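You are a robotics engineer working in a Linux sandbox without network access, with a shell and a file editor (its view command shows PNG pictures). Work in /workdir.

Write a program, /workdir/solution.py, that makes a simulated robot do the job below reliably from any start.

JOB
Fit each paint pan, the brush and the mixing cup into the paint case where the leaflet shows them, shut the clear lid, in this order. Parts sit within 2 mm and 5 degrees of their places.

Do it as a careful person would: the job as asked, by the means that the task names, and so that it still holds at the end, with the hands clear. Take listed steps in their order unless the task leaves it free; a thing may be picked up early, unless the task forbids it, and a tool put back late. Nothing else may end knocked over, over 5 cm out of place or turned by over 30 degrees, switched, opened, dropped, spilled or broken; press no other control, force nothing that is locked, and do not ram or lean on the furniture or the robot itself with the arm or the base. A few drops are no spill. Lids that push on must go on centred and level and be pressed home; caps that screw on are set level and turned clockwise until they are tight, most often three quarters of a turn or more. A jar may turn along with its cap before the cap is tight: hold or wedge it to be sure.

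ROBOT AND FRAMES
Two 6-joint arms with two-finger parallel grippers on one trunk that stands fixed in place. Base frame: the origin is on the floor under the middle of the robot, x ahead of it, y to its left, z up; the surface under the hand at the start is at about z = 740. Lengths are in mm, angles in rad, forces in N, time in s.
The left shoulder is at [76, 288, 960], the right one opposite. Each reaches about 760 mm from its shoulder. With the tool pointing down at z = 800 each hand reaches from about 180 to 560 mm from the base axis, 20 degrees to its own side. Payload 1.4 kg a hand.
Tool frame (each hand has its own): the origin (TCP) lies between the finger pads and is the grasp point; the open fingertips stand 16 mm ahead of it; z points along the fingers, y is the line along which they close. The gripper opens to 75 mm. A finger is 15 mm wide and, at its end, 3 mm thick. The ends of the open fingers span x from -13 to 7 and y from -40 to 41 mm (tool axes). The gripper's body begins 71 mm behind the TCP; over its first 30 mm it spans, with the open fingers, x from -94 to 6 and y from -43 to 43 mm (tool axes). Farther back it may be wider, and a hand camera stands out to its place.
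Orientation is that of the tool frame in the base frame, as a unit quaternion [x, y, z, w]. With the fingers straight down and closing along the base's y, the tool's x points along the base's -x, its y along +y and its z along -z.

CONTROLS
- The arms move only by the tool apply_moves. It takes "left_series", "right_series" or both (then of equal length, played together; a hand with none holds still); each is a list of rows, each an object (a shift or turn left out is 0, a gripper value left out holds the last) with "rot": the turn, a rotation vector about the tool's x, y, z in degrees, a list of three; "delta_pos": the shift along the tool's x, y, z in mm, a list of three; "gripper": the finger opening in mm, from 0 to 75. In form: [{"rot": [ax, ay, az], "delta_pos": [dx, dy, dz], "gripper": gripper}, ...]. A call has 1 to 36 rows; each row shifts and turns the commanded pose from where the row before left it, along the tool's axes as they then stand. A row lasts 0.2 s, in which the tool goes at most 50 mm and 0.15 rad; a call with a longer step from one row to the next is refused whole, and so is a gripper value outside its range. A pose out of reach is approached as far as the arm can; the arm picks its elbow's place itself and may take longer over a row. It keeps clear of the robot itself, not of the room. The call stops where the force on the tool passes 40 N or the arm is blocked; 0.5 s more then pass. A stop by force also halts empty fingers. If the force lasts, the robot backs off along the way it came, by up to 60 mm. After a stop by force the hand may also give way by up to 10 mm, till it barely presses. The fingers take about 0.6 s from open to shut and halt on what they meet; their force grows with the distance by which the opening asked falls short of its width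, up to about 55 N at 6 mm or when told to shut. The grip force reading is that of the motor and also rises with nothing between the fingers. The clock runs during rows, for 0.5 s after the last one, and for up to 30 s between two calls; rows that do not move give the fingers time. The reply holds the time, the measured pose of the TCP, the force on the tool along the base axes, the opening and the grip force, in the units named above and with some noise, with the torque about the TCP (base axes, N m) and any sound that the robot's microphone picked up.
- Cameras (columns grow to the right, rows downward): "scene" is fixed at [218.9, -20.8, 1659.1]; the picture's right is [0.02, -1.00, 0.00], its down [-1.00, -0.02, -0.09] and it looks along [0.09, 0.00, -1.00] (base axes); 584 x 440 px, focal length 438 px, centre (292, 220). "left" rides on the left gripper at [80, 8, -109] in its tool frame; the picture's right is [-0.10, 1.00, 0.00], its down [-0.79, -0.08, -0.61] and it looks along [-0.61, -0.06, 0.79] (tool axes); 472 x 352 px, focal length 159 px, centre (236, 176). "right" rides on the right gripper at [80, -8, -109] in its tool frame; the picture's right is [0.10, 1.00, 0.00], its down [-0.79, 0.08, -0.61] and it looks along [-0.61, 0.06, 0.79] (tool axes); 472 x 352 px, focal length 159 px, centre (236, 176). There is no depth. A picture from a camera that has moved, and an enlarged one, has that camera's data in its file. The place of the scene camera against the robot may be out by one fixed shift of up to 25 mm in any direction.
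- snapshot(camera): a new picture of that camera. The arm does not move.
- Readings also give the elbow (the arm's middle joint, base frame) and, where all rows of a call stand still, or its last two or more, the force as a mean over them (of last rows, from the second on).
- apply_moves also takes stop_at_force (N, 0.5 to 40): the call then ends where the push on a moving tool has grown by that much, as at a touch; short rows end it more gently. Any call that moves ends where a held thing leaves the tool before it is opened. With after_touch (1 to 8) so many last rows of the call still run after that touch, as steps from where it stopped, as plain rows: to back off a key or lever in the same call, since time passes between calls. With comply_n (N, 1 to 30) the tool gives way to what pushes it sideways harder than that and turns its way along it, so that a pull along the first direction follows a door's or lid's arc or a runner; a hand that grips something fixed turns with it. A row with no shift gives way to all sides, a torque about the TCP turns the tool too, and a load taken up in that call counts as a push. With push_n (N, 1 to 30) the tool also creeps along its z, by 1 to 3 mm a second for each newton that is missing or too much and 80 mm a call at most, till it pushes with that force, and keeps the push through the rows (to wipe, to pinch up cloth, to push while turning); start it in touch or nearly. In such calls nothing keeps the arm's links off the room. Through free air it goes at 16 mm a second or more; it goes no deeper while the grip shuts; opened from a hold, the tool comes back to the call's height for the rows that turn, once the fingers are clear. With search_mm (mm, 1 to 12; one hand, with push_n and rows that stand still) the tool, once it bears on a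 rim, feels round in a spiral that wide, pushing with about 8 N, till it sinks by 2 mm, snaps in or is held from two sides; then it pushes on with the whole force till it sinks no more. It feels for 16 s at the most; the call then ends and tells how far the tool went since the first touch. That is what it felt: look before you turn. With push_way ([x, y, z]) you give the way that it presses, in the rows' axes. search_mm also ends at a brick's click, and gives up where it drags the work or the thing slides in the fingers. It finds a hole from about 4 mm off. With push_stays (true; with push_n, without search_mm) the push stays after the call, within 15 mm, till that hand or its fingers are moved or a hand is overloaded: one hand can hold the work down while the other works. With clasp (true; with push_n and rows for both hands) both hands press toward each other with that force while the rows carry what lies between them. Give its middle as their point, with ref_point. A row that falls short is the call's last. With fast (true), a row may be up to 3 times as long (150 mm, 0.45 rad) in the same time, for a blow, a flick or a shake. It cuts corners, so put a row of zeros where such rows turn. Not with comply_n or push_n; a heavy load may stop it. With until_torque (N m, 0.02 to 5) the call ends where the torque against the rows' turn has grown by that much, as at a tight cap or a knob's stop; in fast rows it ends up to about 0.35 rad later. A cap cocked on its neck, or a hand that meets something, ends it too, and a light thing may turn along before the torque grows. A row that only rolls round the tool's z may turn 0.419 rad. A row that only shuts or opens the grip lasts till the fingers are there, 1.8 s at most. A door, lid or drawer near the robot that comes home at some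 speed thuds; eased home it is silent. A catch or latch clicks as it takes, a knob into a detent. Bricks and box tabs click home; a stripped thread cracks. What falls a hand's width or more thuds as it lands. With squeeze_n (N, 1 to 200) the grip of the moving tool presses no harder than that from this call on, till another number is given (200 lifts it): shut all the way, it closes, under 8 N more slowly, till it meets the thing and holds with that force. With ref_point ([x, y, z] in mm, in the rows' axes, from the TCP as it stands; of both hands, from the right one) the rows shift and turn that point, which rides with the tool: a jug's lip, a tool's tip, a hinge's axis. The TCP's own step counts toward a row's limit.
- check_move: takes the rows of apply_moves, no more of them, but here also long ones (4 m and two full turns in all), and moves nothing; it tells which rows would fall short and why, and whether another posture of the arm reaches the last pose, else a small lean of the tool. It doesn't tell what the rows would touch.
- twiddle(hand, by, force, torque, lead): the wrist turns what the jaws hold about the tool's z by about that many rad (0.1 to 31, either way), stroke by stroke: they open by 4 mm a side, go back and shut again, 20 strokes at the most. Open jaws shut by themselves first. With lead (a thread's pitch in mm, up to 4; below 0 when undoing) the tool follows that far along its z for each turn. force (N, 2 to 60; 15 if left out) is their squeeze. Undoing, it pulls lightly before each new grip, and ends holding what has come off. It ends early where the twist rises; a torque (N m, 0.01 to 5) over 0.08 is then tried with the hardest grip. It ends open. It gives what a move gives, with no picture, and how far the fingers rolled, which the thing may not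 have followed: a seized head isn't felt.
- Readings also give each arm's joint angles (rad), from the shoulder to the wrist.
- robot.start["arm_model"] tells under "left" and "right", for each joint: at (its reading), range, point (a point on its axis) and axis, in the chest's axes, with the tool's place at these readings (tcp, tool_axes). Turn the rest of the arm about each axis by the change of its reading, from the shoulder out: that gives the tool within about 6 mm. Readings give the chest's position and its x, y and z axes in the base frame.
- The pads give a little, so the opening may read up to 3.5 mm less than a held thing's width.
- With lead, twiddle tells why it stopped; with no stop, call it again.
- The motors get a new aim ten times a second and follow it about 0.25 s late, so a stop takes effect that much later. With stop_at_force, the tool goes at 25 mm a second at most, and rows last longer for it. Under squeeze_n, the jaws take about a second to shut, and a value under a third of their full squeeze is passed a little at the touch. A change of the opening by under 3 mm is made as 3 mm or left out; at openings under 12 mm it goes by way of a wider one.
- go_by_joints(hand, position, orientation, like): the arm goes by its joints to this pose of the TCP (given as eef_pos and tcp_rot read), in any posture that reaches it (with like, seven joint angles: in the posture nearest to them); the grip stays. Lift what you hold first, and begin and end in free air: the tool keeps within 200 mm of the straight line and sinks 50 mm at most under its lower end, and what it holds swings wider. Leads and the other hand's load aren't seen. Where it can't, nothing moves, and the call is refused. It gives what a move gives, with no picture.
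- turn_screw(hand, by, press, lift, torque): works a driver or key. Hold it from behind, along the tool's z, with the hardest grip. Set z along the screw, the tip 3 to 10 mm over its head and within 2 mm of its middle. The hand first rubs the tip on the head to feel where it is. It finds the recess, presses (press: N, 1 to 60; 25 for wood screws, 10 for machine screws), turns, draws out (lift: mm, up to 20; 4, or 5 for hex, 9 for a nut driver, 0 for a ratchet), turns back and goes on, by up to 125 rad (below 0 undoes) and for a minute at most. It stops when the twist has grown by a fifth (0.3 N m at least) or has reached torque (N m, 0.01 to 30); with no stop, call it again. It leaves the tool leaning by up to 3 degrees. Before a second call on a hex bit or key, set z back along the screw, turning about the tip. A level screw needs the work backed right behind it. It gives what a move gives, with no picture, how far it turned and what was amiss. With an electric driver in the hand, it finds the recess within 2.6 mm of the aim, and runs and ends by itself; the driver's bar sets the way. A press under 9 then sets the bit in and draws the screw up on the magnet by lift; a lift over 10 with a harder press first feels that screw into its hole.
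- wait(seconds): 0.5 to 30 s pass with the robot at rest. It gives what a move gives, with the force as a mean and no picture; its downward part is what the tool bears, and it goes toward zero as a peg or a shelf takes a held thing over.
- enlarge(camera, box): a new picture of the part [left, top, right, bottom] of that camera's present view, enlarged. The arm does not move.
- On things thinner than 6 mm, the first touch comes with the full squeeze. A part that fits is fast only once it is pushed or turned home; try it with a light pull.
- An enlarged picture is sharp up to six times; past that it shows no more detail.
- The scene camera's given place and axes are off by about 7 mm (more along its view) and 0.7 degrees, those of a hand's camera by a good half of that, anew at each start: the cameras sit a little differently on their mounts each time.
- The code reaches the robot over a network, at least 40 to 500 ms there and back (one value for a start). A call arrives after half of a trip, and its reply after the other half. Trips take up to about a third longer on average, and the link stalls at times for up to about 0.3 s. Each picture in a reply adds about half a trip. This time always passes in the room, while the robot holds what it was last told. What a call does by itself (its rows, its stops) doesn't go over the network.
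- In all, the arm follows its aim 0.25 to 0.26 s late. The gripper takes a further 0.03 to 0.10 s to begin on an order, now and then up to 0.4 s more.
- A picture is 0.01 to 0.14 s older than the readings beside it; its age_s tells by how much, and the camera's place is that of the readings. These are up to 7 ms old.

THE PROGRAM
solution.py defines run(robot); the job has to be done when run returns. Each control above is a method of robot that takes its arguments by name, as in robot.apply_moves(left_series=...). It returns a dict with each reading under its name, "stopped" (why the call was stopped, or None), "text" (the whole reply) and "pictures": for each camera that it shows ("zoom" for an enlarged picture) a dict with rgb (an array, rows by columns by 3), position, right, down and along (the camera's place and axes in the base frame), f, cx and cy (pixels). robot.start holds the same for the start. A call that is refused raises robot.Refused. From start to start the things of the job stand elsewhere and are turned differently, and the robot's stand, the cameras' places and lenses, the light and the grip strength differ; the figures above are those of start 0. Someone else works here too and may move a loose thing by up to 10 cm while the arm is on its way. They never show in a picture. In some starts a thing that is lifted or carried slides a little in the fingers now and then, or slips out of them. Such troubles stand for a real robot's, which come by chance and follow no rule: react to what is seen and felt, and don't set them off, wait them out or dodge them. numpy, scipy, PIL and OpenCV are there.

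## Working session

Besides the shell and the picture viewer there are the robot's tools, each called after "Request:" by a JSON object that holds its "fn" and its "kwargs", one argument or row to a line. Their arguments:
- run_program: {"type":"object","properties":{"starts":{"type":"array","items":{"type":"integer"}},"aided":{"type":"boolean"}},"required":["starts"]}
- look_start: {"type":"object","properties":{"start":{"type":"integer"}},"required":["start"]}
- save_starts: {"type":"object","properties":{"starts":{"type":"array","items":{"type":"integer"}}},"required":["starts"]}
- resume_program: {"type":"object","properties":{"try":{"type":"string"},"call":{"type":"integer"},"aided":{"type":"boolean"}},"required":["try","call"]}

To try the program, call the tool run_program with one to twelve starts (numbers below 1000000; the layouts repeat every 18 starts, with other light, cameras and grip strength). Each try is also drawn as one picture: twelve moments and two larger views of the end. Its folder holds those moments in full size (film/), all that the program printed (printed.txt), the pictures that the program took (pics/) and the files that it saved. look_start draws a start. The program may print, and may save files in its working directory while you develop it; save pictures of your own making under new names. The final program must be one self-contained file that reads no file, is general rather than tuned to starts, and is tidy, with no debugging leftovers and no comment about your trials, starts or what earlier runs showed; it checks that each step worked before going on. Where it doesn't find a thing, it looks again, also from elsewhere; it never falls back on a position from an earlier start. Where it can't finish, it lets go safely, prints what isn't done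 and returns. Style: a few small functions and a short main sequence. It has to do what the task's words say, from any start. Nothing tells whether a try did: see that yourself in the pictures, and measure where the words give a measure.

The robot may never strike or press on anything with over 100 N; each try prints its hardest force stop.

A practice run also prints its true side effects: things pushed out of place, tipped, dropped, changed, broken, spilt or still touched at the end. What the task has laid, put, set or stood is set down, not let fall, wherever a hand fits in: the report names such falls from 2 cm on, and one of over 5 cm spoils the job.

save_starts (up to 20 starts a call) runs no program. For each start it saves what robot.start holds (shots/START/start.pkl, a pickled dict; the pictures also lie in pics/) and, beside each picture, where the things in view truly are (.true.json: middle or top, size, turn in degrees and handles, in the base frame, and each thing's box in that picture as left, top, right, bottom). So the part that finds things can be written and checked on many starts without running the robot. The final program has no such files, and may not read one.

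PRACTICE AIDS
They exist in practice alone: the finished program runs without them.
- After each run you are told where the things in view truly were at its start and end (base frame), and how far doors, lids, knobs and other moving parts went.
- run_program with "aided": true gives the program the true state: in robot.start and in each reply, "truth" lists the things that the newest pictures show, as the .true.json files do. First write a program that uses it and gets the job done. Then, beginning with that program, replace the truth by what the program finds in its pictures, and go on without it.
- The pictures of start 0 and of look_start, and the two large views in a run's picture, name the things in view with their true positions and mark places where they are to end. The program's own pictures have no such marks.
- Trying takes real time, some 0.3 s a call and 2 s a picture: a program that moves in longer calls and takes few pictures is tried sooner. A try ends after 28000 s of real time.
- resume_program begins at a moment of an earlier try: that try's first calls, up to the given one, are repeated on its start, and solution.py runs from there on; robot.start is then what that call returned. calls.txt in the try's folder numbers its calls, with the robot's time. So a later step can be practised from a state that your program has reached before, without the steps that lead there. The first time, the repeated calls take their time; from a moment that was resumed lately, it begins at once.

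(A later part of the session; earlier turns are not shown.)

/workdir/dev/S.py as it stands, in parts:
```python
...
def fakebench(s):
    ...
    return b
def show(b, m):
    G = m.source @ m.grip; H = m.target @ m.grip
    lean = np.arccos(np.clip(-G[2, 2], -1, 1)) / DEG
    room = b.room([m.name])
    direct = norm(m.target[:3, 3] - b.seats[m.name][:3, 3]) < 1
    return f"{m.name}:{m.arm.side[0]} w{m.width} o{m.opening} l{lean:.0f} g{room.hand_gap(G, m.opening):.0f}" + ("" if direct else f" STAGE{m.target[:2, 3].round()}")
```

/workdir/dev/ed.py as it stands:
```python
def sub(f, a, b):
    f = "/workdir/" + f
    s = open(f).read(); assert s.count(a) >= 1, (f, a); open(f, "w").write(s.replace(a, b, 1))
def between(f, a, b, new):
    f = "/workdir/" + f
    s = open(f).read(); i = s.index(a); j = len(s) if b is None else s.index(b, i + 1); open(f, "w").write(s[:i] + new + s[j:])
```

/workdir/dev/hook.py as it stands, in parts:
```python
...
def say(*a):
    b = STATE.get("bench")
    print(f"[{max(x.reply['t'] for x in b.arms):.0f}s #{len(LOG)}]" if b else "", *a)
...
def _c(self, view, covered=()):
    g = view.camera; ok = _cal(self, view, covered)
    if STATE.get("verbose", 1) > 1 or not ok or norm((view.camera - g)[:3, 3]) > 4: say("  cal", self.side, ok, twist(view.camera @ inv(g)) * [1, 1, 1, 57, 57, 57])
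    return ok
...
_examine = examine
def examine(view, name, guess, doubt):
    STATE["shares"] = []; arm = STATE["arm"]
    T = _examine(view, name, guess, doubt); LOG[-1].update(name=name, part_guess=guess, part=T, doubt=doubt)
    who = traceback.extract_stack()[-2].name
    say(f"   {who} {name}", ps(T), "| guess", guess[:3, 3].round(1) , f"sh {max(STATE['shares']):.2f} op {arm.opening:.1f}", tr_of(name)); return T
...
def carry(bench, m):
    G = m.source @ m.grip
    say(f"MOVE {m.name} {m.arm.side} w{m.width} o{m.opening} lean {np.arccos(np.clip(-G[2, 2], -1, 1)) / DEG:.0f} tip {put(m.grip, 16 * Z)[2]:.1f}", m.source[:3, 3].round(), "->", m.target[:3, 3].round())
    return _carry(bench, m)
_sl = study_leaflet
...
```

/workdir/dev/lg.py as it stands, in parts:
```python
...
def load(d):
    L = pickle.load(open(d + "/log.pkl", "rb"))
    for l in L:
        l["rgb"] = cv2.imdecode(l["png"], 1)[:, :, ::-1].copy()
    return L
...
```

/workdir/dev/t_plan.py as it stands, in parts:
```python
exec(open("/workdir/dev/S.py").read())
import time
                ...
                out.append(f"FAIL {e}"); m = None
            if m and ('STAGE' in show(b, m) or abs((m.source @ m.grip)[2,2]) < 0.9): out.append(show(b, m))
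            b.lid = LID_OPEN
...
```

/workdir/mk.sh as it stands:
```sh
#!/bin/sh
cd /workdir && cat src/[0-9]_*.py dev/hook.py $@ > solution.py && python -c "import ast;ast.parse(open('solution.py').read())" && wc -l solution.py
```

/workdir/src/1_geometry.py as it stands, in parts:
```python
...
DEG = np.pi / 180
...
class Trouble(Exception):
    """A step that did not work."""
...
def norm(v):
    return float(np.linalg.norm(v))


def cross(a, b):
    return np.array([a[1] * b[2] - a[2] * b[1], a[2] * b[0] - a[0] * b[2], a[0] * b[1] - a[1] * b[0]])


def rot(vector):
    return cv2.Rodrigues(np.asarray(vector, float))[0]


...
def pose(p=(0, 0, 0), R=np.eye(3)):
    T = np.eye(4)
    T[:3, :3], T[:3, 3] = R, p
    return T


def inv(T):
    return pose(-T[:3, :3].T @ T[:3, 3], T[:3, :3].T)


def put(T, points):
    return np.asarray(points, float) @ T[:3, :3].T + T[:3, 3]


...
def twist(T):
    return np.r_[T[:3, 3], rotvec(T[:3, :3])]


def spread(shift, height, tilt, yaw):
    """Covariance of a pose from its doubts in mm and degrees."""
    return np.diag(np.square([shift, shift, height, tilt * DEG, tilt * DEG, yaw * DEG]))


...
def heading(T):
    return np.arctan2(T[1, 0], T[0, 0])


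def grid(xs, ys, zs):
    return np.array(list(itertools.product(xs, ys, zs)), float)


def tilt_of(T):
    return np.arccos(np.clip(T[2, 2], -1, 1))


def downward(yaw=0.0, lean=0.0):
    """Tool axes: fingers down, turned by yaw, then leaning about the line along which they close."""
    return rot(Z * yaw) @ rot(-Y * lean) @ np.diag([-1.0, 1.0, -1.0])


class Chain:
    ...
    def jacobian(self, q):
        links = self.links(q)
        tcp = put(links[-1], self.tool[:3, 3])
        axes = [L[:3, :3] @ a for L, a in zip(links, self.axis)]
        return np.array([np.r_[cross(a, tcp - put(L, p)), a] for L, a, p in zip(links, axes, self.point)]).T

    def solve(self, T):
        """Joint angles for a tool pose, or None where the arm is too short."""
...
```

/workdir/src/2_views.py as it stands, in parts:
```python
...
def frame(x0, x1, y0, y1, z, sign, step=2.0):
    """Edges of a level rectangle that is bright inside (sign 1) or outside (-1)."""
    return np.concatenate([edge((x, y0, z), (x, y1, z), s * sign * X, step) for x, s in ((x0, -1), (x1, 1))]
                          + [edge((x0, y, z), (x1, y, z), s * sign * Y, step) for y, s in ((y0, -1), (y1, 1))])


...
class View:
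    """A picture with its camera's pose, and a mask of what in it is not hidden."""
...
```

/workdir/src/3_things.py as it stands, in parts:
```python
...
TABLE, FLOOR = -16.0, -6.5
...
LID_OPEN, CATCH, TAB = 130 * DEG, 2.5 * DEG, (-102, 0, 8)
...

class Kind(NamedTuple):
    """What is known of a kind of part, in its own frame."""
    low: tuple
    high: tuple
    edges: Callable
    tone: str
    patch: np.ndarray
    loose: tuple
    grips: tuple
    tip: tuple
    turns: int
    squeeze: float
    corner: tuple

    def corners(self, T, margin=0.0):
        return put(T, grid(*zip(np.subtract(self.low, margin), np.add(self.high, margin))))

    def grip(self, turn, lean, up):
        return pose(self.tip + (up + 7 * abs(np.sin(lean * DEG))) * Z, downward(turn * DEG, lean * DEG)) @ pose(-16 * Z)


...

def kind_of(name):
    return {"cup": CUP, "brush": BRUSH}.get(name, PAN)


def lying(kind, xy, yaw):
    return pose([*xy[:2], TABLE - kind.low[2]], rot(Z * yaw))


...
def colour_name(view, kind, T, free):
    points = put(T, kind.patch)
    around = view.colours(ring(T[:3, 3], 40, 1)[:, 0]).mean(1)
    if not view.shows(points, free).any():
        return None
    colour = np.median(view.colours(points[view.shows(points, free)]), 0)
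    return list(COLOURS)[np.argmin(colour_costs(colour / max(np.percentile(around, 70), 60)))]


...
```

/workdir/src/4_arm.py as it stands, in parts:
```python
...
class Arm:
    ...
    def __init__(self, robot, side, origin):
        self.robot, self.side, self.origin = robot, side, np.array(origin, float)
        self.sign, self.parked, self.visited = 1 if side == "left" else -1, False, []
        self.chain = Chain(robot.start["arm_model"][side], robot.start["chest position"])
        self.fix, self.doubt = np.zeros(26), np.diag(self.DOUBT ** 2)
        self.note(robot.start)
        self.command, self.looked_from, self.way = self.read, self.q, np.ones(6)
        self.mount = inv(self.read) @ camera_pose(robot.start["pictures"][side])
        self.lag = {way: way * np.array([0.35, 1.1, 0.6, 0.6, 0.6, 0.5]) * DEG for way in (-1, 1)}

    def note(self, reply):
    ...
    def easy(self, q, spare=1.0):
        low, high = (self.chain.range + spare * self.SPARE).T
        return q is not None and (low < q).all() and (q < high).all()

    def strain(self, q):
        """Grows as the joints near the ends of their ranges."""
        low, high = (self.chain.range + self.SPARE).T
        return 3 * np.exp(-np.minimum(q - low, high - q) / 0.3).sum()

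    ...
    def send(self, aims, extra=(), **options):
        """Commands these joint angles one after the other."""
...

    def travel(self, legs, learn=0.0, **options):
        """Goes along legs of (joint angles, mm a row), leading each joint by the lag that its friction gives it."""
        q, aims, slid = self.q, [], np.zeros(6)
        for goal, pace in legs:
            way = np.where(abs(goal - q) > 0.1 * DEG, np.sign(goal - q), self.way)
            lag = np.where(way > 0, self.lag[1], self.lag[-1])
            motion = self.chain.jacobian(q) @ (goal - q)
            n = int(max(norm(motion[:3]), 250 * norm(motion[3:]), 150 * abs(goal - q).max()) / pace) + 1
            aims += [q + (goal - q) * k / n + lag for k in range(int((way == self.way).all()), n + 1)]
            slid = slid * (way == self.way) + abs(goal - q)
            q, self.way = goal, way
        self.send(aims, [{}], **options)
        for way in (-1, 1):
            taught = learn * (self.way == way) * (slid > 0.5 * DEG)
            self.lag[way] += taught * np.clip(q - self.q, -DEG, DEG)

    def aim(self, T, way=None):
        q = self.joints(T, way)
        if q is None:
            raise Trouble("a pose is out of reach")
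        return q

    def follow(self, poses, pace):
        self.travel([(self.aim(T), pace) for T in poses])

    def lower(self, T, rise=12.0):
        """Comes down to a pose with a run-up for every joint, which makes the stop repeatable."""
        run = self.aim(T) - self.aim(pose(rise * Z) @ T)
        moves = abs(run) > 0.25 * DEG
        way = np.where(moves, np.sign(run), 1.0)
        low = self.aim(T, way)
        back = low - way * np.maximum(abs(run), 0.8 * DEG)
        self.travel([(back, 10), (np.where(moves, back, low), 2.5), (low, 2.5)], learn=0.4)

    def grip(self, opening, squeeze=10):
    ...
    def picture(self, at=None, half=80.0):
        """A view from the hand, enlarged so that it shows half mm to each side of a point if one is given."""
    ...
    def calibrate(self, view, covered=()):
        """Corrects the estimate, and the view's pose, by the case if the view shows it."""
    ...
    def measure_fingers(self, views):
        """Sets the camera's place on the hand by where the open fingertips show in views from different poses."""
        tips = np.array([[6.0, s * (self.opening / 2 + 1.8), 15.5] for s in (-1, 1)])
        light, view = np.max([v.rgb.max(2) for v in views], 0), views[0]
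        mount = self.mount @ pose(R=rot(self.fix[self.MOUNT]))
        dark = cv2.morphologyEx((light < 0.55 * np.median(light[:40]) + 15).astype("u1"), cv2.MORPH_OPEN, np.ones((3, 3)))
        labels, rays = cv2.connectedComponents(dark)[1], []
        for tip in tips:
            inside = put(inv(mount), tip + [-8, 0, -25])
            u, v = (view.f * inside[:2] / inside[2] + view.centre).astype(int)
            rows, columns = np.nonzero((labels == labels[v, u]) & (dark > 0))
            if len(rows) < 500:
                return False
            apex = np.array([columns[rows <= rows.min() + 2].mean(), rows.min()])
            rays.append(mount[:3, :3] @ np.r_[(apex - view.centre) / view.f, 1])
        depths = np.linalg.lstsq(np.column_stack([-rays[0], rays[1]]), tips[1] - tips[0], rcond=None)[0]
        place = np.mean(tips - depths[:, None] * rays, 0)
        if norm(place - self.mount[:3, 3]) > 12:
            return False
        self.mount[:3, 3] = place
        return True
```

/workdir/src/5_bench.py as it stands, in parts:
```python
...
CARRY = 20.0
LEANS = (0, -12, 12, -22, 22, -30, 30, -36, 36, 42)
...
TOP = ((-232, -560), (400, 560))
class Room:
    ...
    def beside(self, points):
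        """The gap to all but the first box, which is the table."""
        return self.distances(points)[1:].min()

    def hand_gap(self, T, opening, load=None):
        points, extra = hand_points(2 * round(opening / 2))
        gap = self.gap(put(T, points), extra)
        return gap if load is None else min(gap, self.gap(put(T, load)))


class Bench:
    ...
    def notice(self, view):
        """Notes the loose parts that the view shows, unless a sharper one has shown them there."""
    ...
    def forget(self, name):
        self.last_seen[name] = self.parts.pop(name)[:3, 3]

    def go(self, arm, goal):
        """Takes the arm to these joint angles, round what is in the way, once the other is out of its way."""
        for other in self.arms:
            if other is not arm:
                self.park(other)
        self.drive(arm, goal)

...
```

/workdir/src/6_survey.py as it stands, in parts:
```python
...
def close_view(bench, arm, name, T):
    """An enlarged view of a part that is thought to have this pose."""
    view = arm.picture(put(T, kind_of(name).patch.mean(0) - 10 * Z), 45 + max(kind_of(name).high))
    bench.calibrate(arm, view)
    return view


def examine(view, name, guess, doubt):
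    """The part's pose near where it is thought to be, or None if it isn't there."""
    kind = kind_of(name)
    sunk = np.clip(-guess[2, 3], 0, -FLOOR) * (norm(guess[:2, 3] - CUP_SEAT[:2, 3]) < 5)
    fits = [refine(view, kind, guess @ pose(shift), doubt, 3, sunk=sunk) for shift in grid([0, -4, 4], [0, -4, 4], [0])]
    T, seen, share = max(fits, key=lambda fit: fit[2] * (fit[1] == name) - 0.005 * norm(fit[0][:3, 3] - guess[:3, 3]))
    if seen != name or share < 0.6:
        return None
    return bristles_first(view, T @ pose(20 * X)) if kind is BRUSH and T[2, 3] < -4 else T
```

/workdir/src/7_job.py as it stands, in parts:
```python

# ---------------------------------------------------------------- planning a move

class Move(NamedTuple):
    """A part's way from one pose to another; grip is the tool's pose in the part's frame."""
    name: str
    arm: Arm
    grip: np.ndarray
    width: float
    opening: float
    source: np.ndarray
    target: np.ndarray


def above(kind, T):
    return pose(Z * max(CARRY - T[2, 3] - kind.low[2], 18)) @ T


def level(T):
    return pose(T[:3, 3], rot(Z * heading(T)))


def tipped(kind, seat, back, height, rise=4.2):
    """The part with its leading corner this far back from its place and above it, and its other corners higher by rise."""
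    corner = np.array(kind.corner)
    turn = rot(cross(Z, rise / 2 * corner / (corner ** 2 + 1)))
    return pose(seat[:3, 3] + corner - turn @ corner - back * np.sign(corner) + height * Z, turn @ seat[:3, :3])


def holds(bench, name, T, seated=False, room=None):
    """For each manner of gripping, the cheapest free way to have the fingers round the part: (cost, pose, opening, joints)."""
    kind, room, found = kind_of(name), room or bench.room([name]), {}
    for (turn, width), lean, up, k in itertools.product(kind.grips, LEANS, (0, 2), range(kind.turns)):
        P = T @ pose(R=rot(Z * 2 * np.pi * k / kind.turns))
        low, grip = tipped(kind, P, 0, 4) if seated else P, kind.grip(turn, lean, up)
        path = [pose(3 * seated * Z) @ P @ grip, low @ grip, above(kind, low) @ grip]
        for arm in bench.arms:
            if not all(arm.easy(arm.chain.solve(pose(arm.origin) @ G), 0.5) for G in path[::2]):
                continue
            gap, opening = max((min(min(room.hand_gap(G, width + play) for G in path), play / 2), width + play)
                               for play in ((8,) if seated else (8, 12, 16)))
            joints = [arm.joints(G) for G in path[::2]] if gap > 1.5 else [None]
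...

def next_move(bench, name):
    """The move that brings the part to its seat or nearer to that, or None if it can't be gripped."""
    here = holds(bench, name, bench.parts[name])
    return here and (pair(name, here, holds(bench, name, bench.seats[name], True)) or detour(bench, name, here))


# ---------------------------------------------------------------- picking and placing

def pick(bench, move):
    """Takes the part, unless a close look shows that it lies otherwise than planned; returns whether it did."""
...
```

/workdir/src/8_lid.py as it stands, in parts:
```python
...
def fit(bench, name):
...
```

View /workdir/view/m.png

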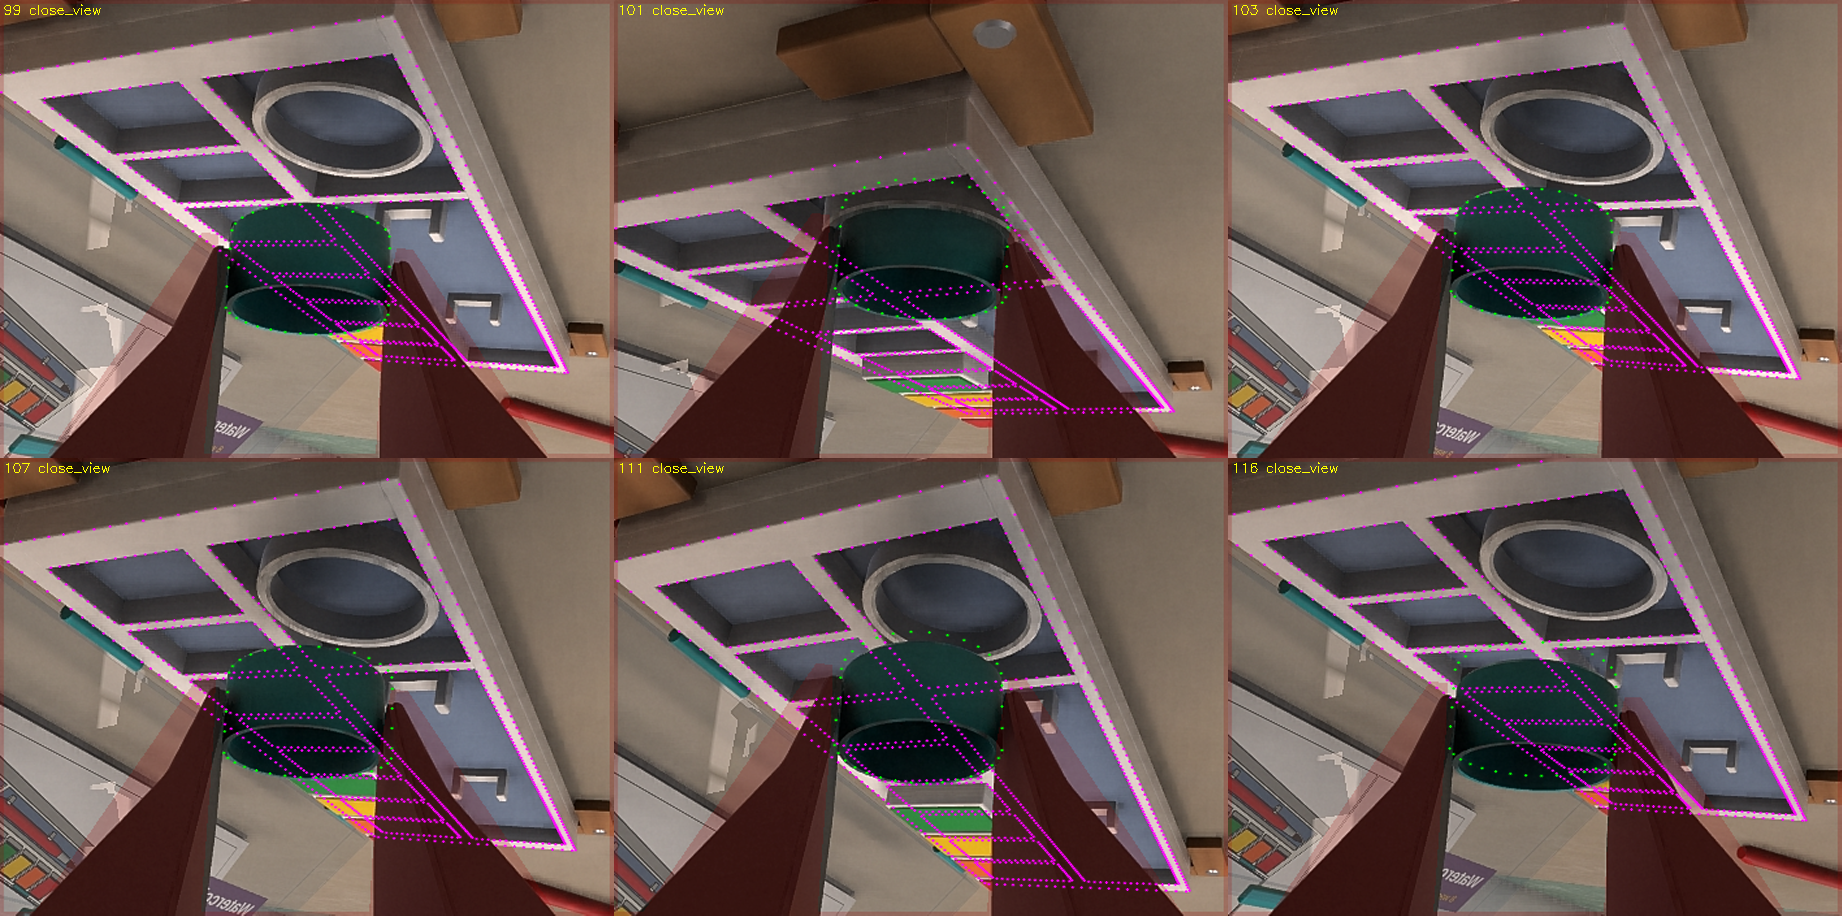

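```bash
cd /workdir && python - <<'EOF'
exec(open("dev/ed.py").read())
between("src/3_things.py", "class Kind(", "def kind_of", '''class Grip(NamedTuple):
    """A manner of gripping: the hand's turn, the part's width that way, the corner that enters the seat first,
    where the fingertips are on the part, and the hand's lean."""
    turn: float
    width: float
    corner: tuple
    tip: tuple = (0, 0, 7.5)
    lean: float = 0

    @property
    def tool(self):
        return pose(self.tip + 7 * abs(np.sin(self.lean * DEG)) * Z, downward(self.turn * DEG, self.lean * DEG)) @ pose(-16 * Z)


class Kind(NamedTuple):
    """What is known of a kind of part, in its own frame."""
    low: tuple
    high: tuple
    edges: Callable
    tone: str
    patch: np.ndarray
    loose: tuple
    turns: int
    squeeze: float
    grips: list

    def corners(self, T, margin=0.0):
        return put(T, grid(*zip(np.subtract(self.low, margin), np.add(self.high, margin))))


PAN = Kind((-12, -18, 0), (12, 18, 15), pan_edges, "white", grid([-6, 0, 6], [-10, 0, 10], [15]), (1, 1, 1), 2, 20,
           [Grip(0, 36, (-18, 12, 0)), Grip(90, 24, (-18, -12, 0)), Grip(90, 24, (-18, -12, 0), (0, 0, 10.5))])
CUP = Kind((-16, -16, 0), (16, 16, 16), cup_edges, "teal", grid([-6, 0, 6], [-6, 0, 6], [12]), (1, 1, 1e-3), 12, 10,
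           [Grip(0, 32, (-16, 0, 0))])
BRUSH = Kind((-79, -6, -6), (79, 6, 6), brush_edges, "red", grid(np.linspace(-30, 70, 9), [0], [0]), (1e-3, 1, 1), 1, 20,
             [Grip(turn, 12, (0, 0, 0), (20, 0, -3)) for turn in (0, 180)])


''')
# arm
sub("src/4_arm.py", "self.command, self.looked_from, self.way = self.read, self.q, np.ones(6)", "self.command, self.goal, self.looked_from, self.way = self.read, self.q, self.q, np.ones(6)")
sub("src/4_arm.py", '''    def travel(self, legs, learn=0.0, **options):
        """Goes along legs of (joint angles, mm a row), leading each joint by the lag that its friction gives it."""
        q, aims, slid = self.q, [], np.zeros(6)
''', '''    def travel(self, legs, learn=0.0, start=None):
        """Goes along legs of (joint angles, mm a row), leading each joint by the lag that its friction gives it."""
        q, aims, slid = self.q if start is None else start, [], np.zeros(6)
''')
sub("src/4_arm.py", '''            q, self.way = goal, way
        self.send(aims, [{}], **options)
''', '''            q, self.goal, self.way = goal, goal, way
        self.send(aims, [{}])
''')
sub("src/4_arm.py", "def lower(self, T, rise=12.0):", "def lower(self, T, learn=0.4):")
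sub("src/4_arm.py", "self.aim(pose(rise * Z) @ T)", "self.aim(pose(12 * Z) @ T)")
sub("src/4_arm.py", '''(low, 2.5)], learn=0.4)
''', '''(low, 2.5)], learn)

    def flexed(self, T, shift):
        """Joint angles for a pose, with the soft wrist alone turned on as if to shift the tool sideways: a light push."""
        q = self.aim(T)
        return q + np.r_[0, 0, 0, np.linalg.solve(self.chain.jacobian(q)[:2, 3:5], shift[:2]), 0]

    def relax(self):
        self.send([self.q + (self.lag[1] + self.lag[-1]) / 2])
''')
between("src/4_arm.py", "        labels, rays = cv2.connectedComponents", "        depths =", '''        rays, middle = [], dark.shape[1] // 2
        for first, half in ((0, dark[:, :middle]), (middle, dark[:, middle:])):
            labels = cv2.connectedComponents(half)[1]
            rows, columns = np.nonzero(labels == np.argmax(np.bincount(labels[half > 0], minlength=1)))
            apex = np.array([first + columns[rows <= rows.min() + 2].mean(), rows.min()])
            rays.append(mount[:3, :3] @ np.r_[(apex - view.centre) / view.f, 1])
''')
sub("src/4_arm.py", '''        if norm(place - self.mount[:3, 3]) > 12:
            return False
''', '''        if norm(place - self.mount[:3, 3]) > 14 or norm(np.diff(tips - depths[:, None] * rays, axis=0)) > 3:
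            return False
''')
# survey
sub("src/6_survey.py", '''def examine(view, name, guess, doubt):
    """The part's pose near where it is thought to be, or None if it isn't there."""''', '''def examine(view, name, guess, doubt, by_colour=False):
    """The part's pose near where it is thought to be, or None if it isn't there."""''')
between("src/6_survey.py", "    T, seen, share = max(fits", "        return None", '''    fits = [(share - 0.005 * norm(T[:3, 3] - guess[:3, 3]), T) for T, seen, share in fits if seen == name or not by_colour]
    share, T = max(fits, key=lambda fit: fit[0], default=(0, None))
    if share < 0.6:
''')
open("src/7_job.py", "w").write('''

# ---------------------------------------------------------------- planning a move

class Move(NamedTuple):
    """A part's way from one pose to another."""
    name: str
    arm: Arm
    grip: Grip
    opening: float
    source: np.ndarray
    target: np.ndarray


def above(kind, T):
    return pose(Z * max(CARRY - T[2, 3] - kind.low[2], 18)) @ T


def level(T):
    return pose(T[:3, 3], rot(Z * heading(T)))


def tipped(grip, seat, back, height, rise=4.2):
    """The part with its leading corner this far back from its place and above it, and the next corners higher by rise."""
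    corner = np.array(grip.corner)
    turn = rot(cross(Z, rise / 2 * corner / (corner ** 2 + 1)))
    return pose(seat[:3, 3] + corner - turn @ corner - back * corner / 6 + height * Z, turn @ seat[:3, :3])


def holds(bench, name, T, seated=False, room=None):
    """For each arm and grip, the cheapest free way to have the fingers round the part: (cost, pose, opening, joints)."""
    kind, room, found = kind_of(name), room or bench.room([name]), {}
    for grip, lean, k in itertools.product(kind.grips, LEANS, range(kind.turns)):
        P, grip = T @ pose(R=rot(Z * 2 * np.pi * k / kind.turns)), grip._replace(lean=lean)
        path = [tipped(grip, P, 0, 5.5, 1), tipped(grip, P, 0, 5.5)] if seated else [P, pose(15 * Z) @ P]
        path = [part @ grip.tool for part in path + [above(kind, path[int(seated)])]]
        for arm in bench.arms:
            if not all(arm.easy(arm.chain.solve(pose(arm.origin) @ G), 0.5) for G in path[::2]):
                continue
            gap, opening = max((min(min(room.hand_gap(G, grip.width + play) for G in path), play / 2), grip.width + play)
                               for play in ((8,) if seated else (8, 12, 16)))
            joints = [arm.joints(G) for G in path[::2]] if gap > 1.5 else [None]
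            if all(q is not None for q in joints):
                cost = 15 / gap + abs(lean) / 15 + seated * max(0, lean - 20) / 6 + arm.strain(joints[1]) + 0.7 * arm.parked
                hold = [cost + max(0, grip.tip[2] - 8), P, opening, joints[1]]
                found[arm, grip] = min(found.get((arm, grip), hold), hold, key=lambda hold: hold[0])
    return found


def pair(name, here, there):
    """The cheapest move with one grip that suits both ends, or None."""
    cost = lambda key: here[key][0] + there[key][0] + 0.2 * norm(here[key][3] - there[key][3])
    key = min((key for key in here if key in there), key=cost, default=None)
    return key and Move(name, *key, here[key][2], here[key][1], there[key][1])


def detour(bench, name, here):
    """A move to a free spot on the table from which the part can go to its seat."""
    kind, room = kind_of(name), bench.room([name], LID_OPEN)
    onward = holds(bench, name, bench.seats[name], True, room)
    spots = [lying(kind, p, yaw * DEG) for p in grid(range(-180, 41, 30), range(-240, 241, 30), [0]) for yaw in (0, 45, 90, 135)]
    body = grid(*(np.linspace(a, b, 5) for a, b in zip(kind.low[:2], kind.high[:2])), [kind.low[2] + 3])
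    spots = [T for T in spots if room.beside(put(T, body)) > 22 and kind.corners(T)[:, 0].min() > TOP[0][0] + 30]
    for T in sorted(spots, key=lambda T: norm(T[:2, 3] - [-60, 0]) + 0.5 * norm(T[:2, 3] - bench.parts[name][:2, 3]))[:80:2]:
        move = pair(name, here, holds(bench, name, T))
        if move and pair(name, holds(bench, name, T, room=room), onward):
            return move
    raise Trouble(f"no free spot for the {name} part")


# ---------------------------------------------------------------- picking and placing

def sight_loose(bench, move, guess):
    """The pose of the part that is to be picked, by a close look, or None if it is gone or the plan no longer suits."""
    name, kind = move.name, kind_of(move.name)
    T = examine(close_view(bench, move.arm, name, guess), name, guess, spread(4, 3, 2, 5), by_colour=guess is move.source)
    if T is None:
        if norm(bench.parts[name][:3, 3] - move.source[:3, 3]) < 5:
            bench.forget(name)
        return None
    bench.parts[name], bench.sharpness[name] = pose(Z * max(0, TABLE - kind.low[2] - T[2, 3])) @ level(T), np.inf
    room, change = bench.room([name]), twist(inv(move.source) @ level(T))
    gap = min(room.hand_gap(pose(rise * Z) @ bench.parts[name] @ move.grip.tool, move.opening) for rise in (0, 15))
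    return level(T) if gap > 0.5 and norm(change[:2]) < 10 and abs(change[5]) < 12 * DEG else None


def pick(bench, move):
    """Takes the part, unless it turns out to lie otherwise than planned; returns whether it did."""
    name, arm, kind, grip = move.name, move.arm, kind_of(move.name), move.grip.tool
    arm.grip(move.opening)
    bench.go(arm, arm.aim(above(kind, move.source) @ grip))
    view = arm.picture()
    bench.calibrate(arm, view)
    bench.notice(view)
    seen = sight_loose(bench, move, move.source)
    for _ in range(3):
        if seen is not None:
            arm.lower(seen @ grip)
            seen = sight_loose(bench, move, seen)
        if seen is None:
            arm.follow([above(kind, move.source) @ grip], 6)
            return False
        miss = (arm.tool() - seen @ grip)[:3, 3]
        if norm(miss[:2]) < 3 and abs(miss[2]) < 1.6:
            break
    offset = (inv(arm.tool()) @ seen @ grip)[:3, 3] * [1, 0, 1]
    if abs(arm.grip(0, kind.squeeze) - move.grip.width + 1) > 4:
        raise Trouble(f"the grip missed the {name} part")
    bench.held = (name, pose(offset) @ inv(grip))
    del bench.parts[name]
    arm.follow([pose(6 * Z) @ seen @ grip, above(kind, seen) @ grip], 6)
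    return True


def sight_held(bench, arm):
    """Measures afresh where the hand is and how the part sits in it; returns the part's pose."""
    name, inside = bench.held
    view, doubt = close_view(bench, arm, name, arm.tool() @ inside), spread(2, 2, 4, 3)
    if name == "cup":
        ray = (inv(arm.tool() @ inside) @ view.camera)[:3, 3]
        doubt[:3, :3] -= 3.98 * np.outer(ray, ray) / (ray @ ray)
    T = examine(view, name, arm.tool() @ inside, doubt)
    if T is None:
        raise Trouble(f"the {name} part does not show in the hand")
    bench.held = (name, inv(arm.tool()) @ T)
    return T


def release(bench, move):
    arm, inside = move.arm, bench.held[1]
    T = arm.tool() @ inside
    bench.held, bench.parts[move.name], bench.sharpness[move.name] = None, level(T), 0
    arm.relax()
    arm.grip(move.grip.width + 8)
    arm.follow([pose(10 * Z) @ arm.tool(), above(kind_of(move.name), T) @ inv(inside)], 5)


def insert(bench, move):
    """Dips the part's leading corner into its seat, pushes it against the walls there, lets it down and levels it."""
    arm, seat, corner = move.arm, move.target, np.array(move.grip.corner)
    for _ in range(5):
        bench.go(arm, arm.aim(above(kind_of(move.name), tipped(move.grip, seat, 1, 0)) @ inv(bench.held[1])))
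        bench.calibrate(arm, arm.picture())
        sight_held(bench, arm)
        tool = lambda *how: tipped(move.grip, seat, *how) @ inv(bench.held[1])
        arm.lower(tool(1, 4))
        for how, push in (((1, 3), 12), ((1, -3), 8), ((0, -3, 1), 0)):
            arm.travel([(arm.flexed(tool(*how), push * np.sign(corner)), 3)], start=arm.goal)
        miss = sight_held(bench, arm)[:3, 3] - seat[:3, 3]
        if norm(miss[:2]) < 1.8 and miss[2] < 5.2:
            return release(bench, move)
        arm.follow([pose(20 * Z) @ arm.tool()], 5)
    raise Trouble(f"the {move.name} part would not go in")


def set_down(bench, move, target):
    arm = move.arm
    bench.go(arm, arm.aim(above(kind_of(move.name), target) @ move.grip.tool))
    bench.calibrate(arm, arm.picture())
    arm.lower(pose(-2.5 * Z) @ target @ inv(bench.held[1]), learn=0)
    release(bench, move)


def check_seat(bench, arm, name, seat):
    """Notes whether the part lies in its seat."""
    T = examine(close_view(bench, arm, name, seat), name, seat, spread(1.5, 2, 3, 2))
    miss = None if T is None else twist(inv(seat) @ T)
    if miss is not None and norm(miss[:2]) < 1.6 and abs(miss[2]) < 2.5 and norm(miss[3:]) < 4 * DEG:
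        bench.parts[name] = seat
        bench.done.add(name)
    else:
        bench.done.discard(name)
        bench.forget(name) if T is None else bench.parts.update({name: level(T)})


def recover(bench, move):
    """After a mishap, puts back what the hand still holds, or else opens and lifts it."""
    arm = move.arm
    arm.note(bench.robot.wait(seconds=1))
    if bench.held and arm.opening > move.grip.width / 2:
        arm.follow([pose(10 * Z) @ arm.tool()], 4)
        return set_down(bench, move, move.source)
    if bench.held:
        bench.last_seen[move.name], bench.held = arm.tool()[:3, 3], None
    arm.grip(move.opening)
    arm.follow([pose(Z * np.clip(45 - arm.tool()[2, 3], 0, 36)) @ arm.tool()], 5)


def carry(bench, move):
    try:
        if not pick(bench, move):
            return
        if norm(move.target[:3, 3] - bench.seats[move.name][:3, 3]) > 1:
            return set_down(bench, move, move.target)
        insert(bench, move)
    except Trouble:
        recover(bench, move)
        raise
    check_seat(bench, move.arm, move.name, move.target)
''')
sub("src/1_geometry.py", '''def tilt_of(T):
    return np.arccos(np.clip(T[2, 2], -1, 1))


''', '')
sub("dev/hook.py", "def examine(view, name, guess, doubt):", "def examine(view, name, guess, doubt, **k):")
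sub("dev/hook.py", "_examine(view, name, guess, doubt)", "_examine(view, name, guess, doubt, **k)")
sub("dev/hook.py", "G = m.source @ m.grip\n", "G = m.source @ m.grip.tool\n")
between("dev/hook.py", '    say(f"MOVE', "    return _carry", '''    say(f"MOVE {m.name} {m.arm.side} w{m.grip.width} o{m.opening} lean {m.grip.lean} tip {m.grip.tip[2]}", m.source[:3, 3].round(), "->", m.target[:3, 3].round(), round(heading(m.target) / DEG))
''')
sub("dev/hook.py", 'or norm((view.camera - g)[:3, 3]) > 4', 'and traceback.extract_stack()[-4].name not in ("sight_loose", "carry") or norm((view.camera - g)[:3, 3]) > 4')
between("dev/S.py", "def show(b, m):", None, '''def next_move(bench, name):
    here = holds(bench, name, bench.parts[name])
    return here and (pair(name, here, holds(bench, name, bench.seats[name], True)) or detour(bench, name, here))
def show(b, m):
    G = m.source @ m.grip.tool
    room = b.room([m.name])
    direct = norm(m.target[:3, 3] - b.seats[m.name][:3, 3]) < 1
    return f"{m.name}:{m.arm.side[0]} w{m.grip.width}{'h' if m.grip.tip[2] > 8 else ''} o{m.opening} l{m.grip.lean} g{room.hand_gap(G, m.opening):.0f}" + ("" if direct else f" STAGE{m.target[:2, 3].round()}")
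''')
sub("dev/t_plan.py", "abs((m.source @ m.grip)[2,2]) < 0.9", "abs(m.grip.lean) > 25 or m.grip.width == 24")
EOF
cat > dev/t_fing.py <<'EOF'
exec(open("/workdir/dev/S.py").read())
for run,s in (("runs/015_start2",2),("runs/015_start10",10)):
    L=load(run); b=fakebench(s); a=b.arms[0]; m=a.mount[:3,3].copy()
    views=[View(dict(rgb=l["rgb"],f=l["f"],cx=l["cx"],cy=l["cy"]),l["camera"]) for l in (L[0],L[2])]
    print(a.measure_fingers(views), a.mount[:3,3]-m)
EOF
python dev/t_fing.py; timeout 500 python dev/t_plan.py "[10,17,2]" 2>&1 | cut -c1-600
```

```text
True [-2.6  -5.74  2.68]
True [-6.41  2.17  2.68]
10 6s lid left [ 0.59  0.   -0.81] [ 0.77  0.   -0.64]
17 5s lid left [ 0.57 -0.21 -0.79] [ 0.75 -0.21 -0.63] | red:r w36 o52 l36 g8 STAGE[   0. -180.] | red:l w36 o52 l42 g8 | yellow:l w36 o52 l36 g8 | green:l w36 o52 l30 g8 | purple:l w36 o52 l36 g8 | brown:l w24h o40 l30 g11 | black:l w24h o40 l36 g10 | cup:r w32 o48 l42 g8
2 7s lid left [ 0.41  0.   -0.91] [ 0.59  0.   -0.81] | red:l w36 o52 l-30 g6 | yellow:r w36 o52 l36 g8 | brown:r w24h o36 l42 g2
```

```bash
cd /workdir && echo 'STATE["steps"] = True' > dev/e9.py && ./mk.sh dev/e9.py
```

```text
1464 solution.py
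```

Request:
{"fn": "run_program", "kwargs": {
  "starts": [10,2],
  "aided": true
}}

```text
start 10: the program ran to its end; ended at 937 s after 426 calls; force stops 0; side effects: none; picture: runs/016_start10/film.png
truly, at the start (base frame, mm): red paint pan middle [370.0, -3.0, 747.0], turned -177.0 degrees; orange paint pan middle [483.0, 336.0, 747.0], turned -148.0 degrees; yellow paint pan middle [310.0, -103.0, 747.0], turned -5.0 degrees; green paint pan middle [282.0, 312.0, 747.0], turned -27.0 degrees; blue paint pan middle [305.0, 175.0, 747.0], turned -154.0 degrees; purple paint pan middle [406.0, -227.0, 747.0], turned 74.0 degrees; brown paint pan middle [290.0, 76.0, 747.0], turned 98.0 degrees; black paint pan middle [380.0, 231.0, 747.0], turned 81.0 degrees; paint brush middle [429.0, 378.0, 746.0], turned -55.0 degrees; mixing cup middle [566.0, -96.0, 748.0], turned -67.0 degrees; clear lid middle [551.0, 50.0, 787.0], turned to 130.0 degrees (shut 0.0, open 130.0); paint case middle [465.0, 50.0, 749.0], turned -90.0 degrees; leaflet middle [720.0, 42.0, 873.0], turned -93.0 degrees
truly, at the end (base frame, mm): red paint pan middle [486.0, 149.0, 756.0], turned 90.0 degrees; orange paint pan middle [485.0, 121.0, 756.0], turned 90.0 degrees; yellow paint pan middle [485.0, 93.0, 756.0], turned -90.0 degrees; green paint pan middle [486.0, 65.0, 756.0], turned -90.0 degrees; blue paint pan middle [486.0, 37.0, 756.0], turned 90.0 degrees; purple paint pan middle [486.0, 9.0, 756.0], turned 90.0 degrees; brown paint pan middle [485.0, -19.0, 756.0], turned 90.0 degrees; black paint pan middle [485.0, -48.0, 756.0], turned 90.0 degrees; paint brush middle [443.0, 78.0, 758.0], turned -90.0 degrees; mixing cup middle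 [443.0, -35.0, 757.0], turned -86.0 degrees; clear lid middle [465.0, 51.0, 765.0], turned to -0.0 degrees (shut 0.0, open 130.0)
truly, parts that move: clear lid turns from 0 (shut) to 130 (open) degrees: 130 at the start, -0 to 130 on the way, -0 at the end
0.1] yaw 59.8 tilt [-7.7 -0.5] F [0.3, -1.5, 4.0]
[833s #133]        insert want [-34.1 -85.7  -6.2] got [-24.3 -83.2  -0.8] yaw 60.8 tilt [-6.5 -1.3] F [-1.5, -2.9, 3.4]
[834s #133]        insert want [-29.5 -85.8 -10.7] got [-23.7 -82.9  -3. ] yaw 60.8 tilt [-6.7 -1.3] F [-1.5, -1.8, 6.8]
[837s #133]        insert want [-24.4 -84.3  -9.1] got [-21.7 -82.7  -4.3] yaw 60.4 tilt [-2.1 -1. ] F [-7.5, -3.0, 5.7]
[837s #134]    sight_held cup [-23.4 -85.8  -3.7] yaw 60.6 tilt [-2.5 -2.9] | guess [-21.4 -82.6  -4.2] sh 0.64 op 31.1 true [-24. -86.  -4.] yaw -86.0 tilt 2.0
[841s #135]    check_seat cup [-22.9 -85.9  -7.2] yaw 60.0 tilt [-0.3 -0.5] | guess [-23.  -86.   -6.5] sh 0.84 op 40.0 true [-23. -86.  -7.] yaw -86.0 tilt 0.0
[852s #137]   cal right False [ 0.  0. -0.  0.  0.  0.]
[852s #137]    check_seat red [20.4 98.6 -6.3] yaw 89.8 tilt [-0.2  0.3] | guess [20.  98.  -6.5] sh 1.00 op 75.0 true [20. 98. -7.] yaw 90.0 tilt 0.0
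[852s #138]    check_seat orange [19.9 69.  -6.3] yaw 89.8 tilt [0.1 1. ] | guess [20.  70.  -6.5] sh 1.00 op 75.0 true [20. 70. -7.] yaw 90.0 tilt 0.0
[852s #139]    check_seat yellow [19.9 41.2 -6.2] yaw 90.0 tilt [0.2 0.8] | guess [20.  42.  -6.5] sh 1.00 op 75.0 true [20. 42. -7.] yaw -90.0 tilt 0.0
[852s #140]    check_seat green [20.1 13.4 -6.4] yaw 90.2 tilt [0.1 0.3] | guess [20.  14.  -6.5] sh 1.00 op 75.0 true [20. 14. -7.] yaw -90.0 tilt 0.0
[852s #141]    check_seat blue [ 20.1 -14.   -6.7] yaw 90.1 tilt [-0.1  0.2] | guess [ 20.  -14.   -6.5] sh 1.00 op 75.0 true [ 20. -14.  -7.] yaw 90.0 tilt 0.0
[852s #142]    check_seat purple [ 20.  -42.   -6.6] yaw 90.1 tilt [-0.1 -0.1] | guess [ 20.  -42.   -6.5] sh 1.00 op 75.0 true [ 20. -42.  -7.] yaw 90.0 tilt 0.0
[852s #143]    check_seat brown [ 20.1 -69.9  -6.2] yaw 90.0 tilt [-1.3 -0.3] | guess [ 20.  -70.   -6.5] sh 1.00 op 75.0 true [ 19. -70.  -7.] yaw 90.0 tilt 0.0
[852s #144]    check_seat black [ 19.8 -98.1  -6.3] yaw 89.8 tilt [-0.2 -0.2] | guess [ 20.  -98.   -6.5] sh 1.00 op 75.0 true [ 19. -98.  -7.] yaw 90.0 tilt 0.0
[852s #145]    check_seat brush [-23.5  27.9   0.8] yaw -90.7 tilt [-0.  -1.5] | guess [-23.   27.2   2. ] sh 0.99 op 75.0 true [-23.  27.  -5.] yaw -90.0 tilt 11.0
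[852s #146]    check_seat cup [-23.  -86.2  -7.3] yaw 0.0 tilt [-0.9  0.4] | guess [-23.  -86.   -6.5] sh 0.94 op 75.0 true [-23. -86.  -7.] yaw -86.0 tilt 0.0
[899s #148] lid -0.2 [2.6]
[930s #149] lid -0.5 [-0.0]
Done: all parts are in their places and the lid is shut.
[937s #149] end

start 2: the program ran to its end; ended at 437 s after 160 calls; force stops 0; side effects: none; picture: runs/016_start2/film.png
truly, at the start (base frame, mm): red paint pan middle [228.0, 178.0, 747.0], turned 28.0 degrees; orange paint pan middle [367.0, 303.0, 747.0], turned 79.0 degrees; yellow paint pan middle [508.0, -58.0, 747.0], turned -94.0 degrees; green paint pan middle [283.0, 266.0, 747.0], turned 55.0 degrees; blue paint pan middle [488.0, 371.0, 747.0], turned -43.0 degrees; purple paint pan middle [379.0, -191.0, 747.0], turned 147.0 degrees; brown paint pan middle [213.0, 8.0, 747.0], turned 60.0 degrees; black paint pan middle [354.0, 450.0, 747.0], turned -80.0 degrees; paint brush middle [231.0, 427.0, 746.0], turned 112.0 degrees; mixing cup middle [318.0, -161.0, 748.0], turned 64.0 degrees; clear lid middle [501.0, 100.0, 787.0], turned to 130.0 degrees (shut 0.0, open 130.0); paint case middle [415.0, 100.0, 749.0], turned -90.0 degrees; leaflet middle [684.0, 100.0, 873.0], turned -90.0 degrees
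truly, at the end (base frame, mm): red paint pan middle [435.0, 198.0, 756.0], turned -90.0 degrees; orange paint pan middle [435.0, 171.0, 756.0], turned -90.0 degrees; yellow paint pan middle [434.0, 143.0, 756.0], turned -90.0 degrees; green paint pan middle [283.0, 266.0, 747.0], turned 55.0 degrees; blue paint pan middle [488.0, 371.0, 747.0], turned -43.0 degrees; purple paint pan middle [379.0, -191.0, 747.0], turned 147.0 degrees; brown paint pan middle [213.0, 8.0, 747.0], turned 60.0 degrees; black paint pan middle [354.0, 450.0, 747.0], turned -80.0 degrees; paint brush middle [231.0, 427.0, 746.0], turned 112.0 degrees; mixing cup middle [318.0, -161.0, 748.0], turned 64.0 degrees; clear lid middle [500.0, 101.0, 787.0], turned to 130.0 degrees (shut 0.0, open 130.0); paint case middle [414.0, 101.0, 749.0], turned -90.0 degrees
truly, parts that move: clear lid turns from 0 (shut) to 130 (open) degrees: 130 at the start, 130 to 130 on the way, 130 at the end
0
[267s #40]        lower want [22.8 40.3  1.7] got [22.  39.4  0.4] yaw 89.1 tilt [-6.5 10.2] F [-2.0, -3.3, 3.6]
[270s #40]        insert want [ 8.7 54.3  3.1] got [18.3 43.5 -1.4] yaw 90.1 tilt [-5.   8.3] F [-2.1, -4.7, 1.4]
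[271s #40]        insert want [13.4 49.7 -4. ] got [18.6 43.1 -3. ] yaw 90.1 tilt [-5.2  8.4] F [-2.2, -5.1, 3.2]
[274s #40]        insert want [ 19.1  41.6 -10.9] got [20.9 41.9 -6.9] yaw 90.1 tilt [-1.8  2. ] F [8.4, 7.9, -1.6]
[274s #41]    sight_held yellow [20.3 43.2 -5.7] yaw 90.4 tilt [-1.4  0.1] | guess [20.4 42.4 -5.9] sh 0.88 op 35.0 true [20. 42. -7.] yaw -90.0 tilt 3.0
[280s #42]    check_seat yellow [20.1 45.8 -6.7] yaw 90.3 tilt [ 0.1 -6.4] | guess [20.  42.  -6.5] sh 0.97 op 44.0 true [20. 42. -7.] yaw -90.0 tilt 0.0
Trying again: the yellow part can't be gripped where it lies.
[280s #42] search yellow [20. 46. -7.]
[282s #42]   route 2 [array([ -36., -304.,  233.]), array([-121., -496.,  224.])] 0.2s
Trying again: the yellow part can't be gripped where it lies.
[300s #44] search yellow [ 25.  37. -16.]
Trying again: the yellow part can't be gripped where it lies.
[307s #46] search yellow [ 25.  39. -16.]
Trying again: the yellow part can't be gripped where it lies.
[316s #48] search yellow [ 20.  42. -16.]
Trying again: the yellow part can't be gripped where it lies.
[324s #50] search yellow [ 18.  35. -16.]
Trying again: the yellow part can't be gripped where it lies.
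[332s #52] search yellow [ 20.  37. -16.]
Trying again: the yellow part can't be gripped where it lies.
[354s #54] search yellow [ 23.  46. -16.]
Trying again: the yellow part can't be gripped where it lies.
[360s #56] search yellow [ 21.  44. -16.]
Trying again: the yellow part can't be gripped where it lies.
[368s #58] search yellow [ 23.  41. -16.]
Trying again: the yellow part can't be gripped where it lies.
[378s #60] search yellow [ 20.  41. -16.]
Trying again: the yellow part can't be gripped where it lies.
[385s #62] search yellow [ 22.  41. -16.]
Trying again: the yellow part can't be gripped where it lies.
[391s #64] search yellow [ 20.  41. -16.]
Trying again: the yellow part can't be gripped where it lies.
[404s #66] search yellow [ 29.  40. -16.]
Trying again: the yellow part can't be gripped where it lies.
[413s #68] search yellow [ 25.  43. -16.]
Trying again: the yellow part can't be gripped where it lies.
Gave up: the yellow part is not in its place. Not done: yellow, green, blue, purple, brown, black, brush, cup, lid.
[437s #70] end
```

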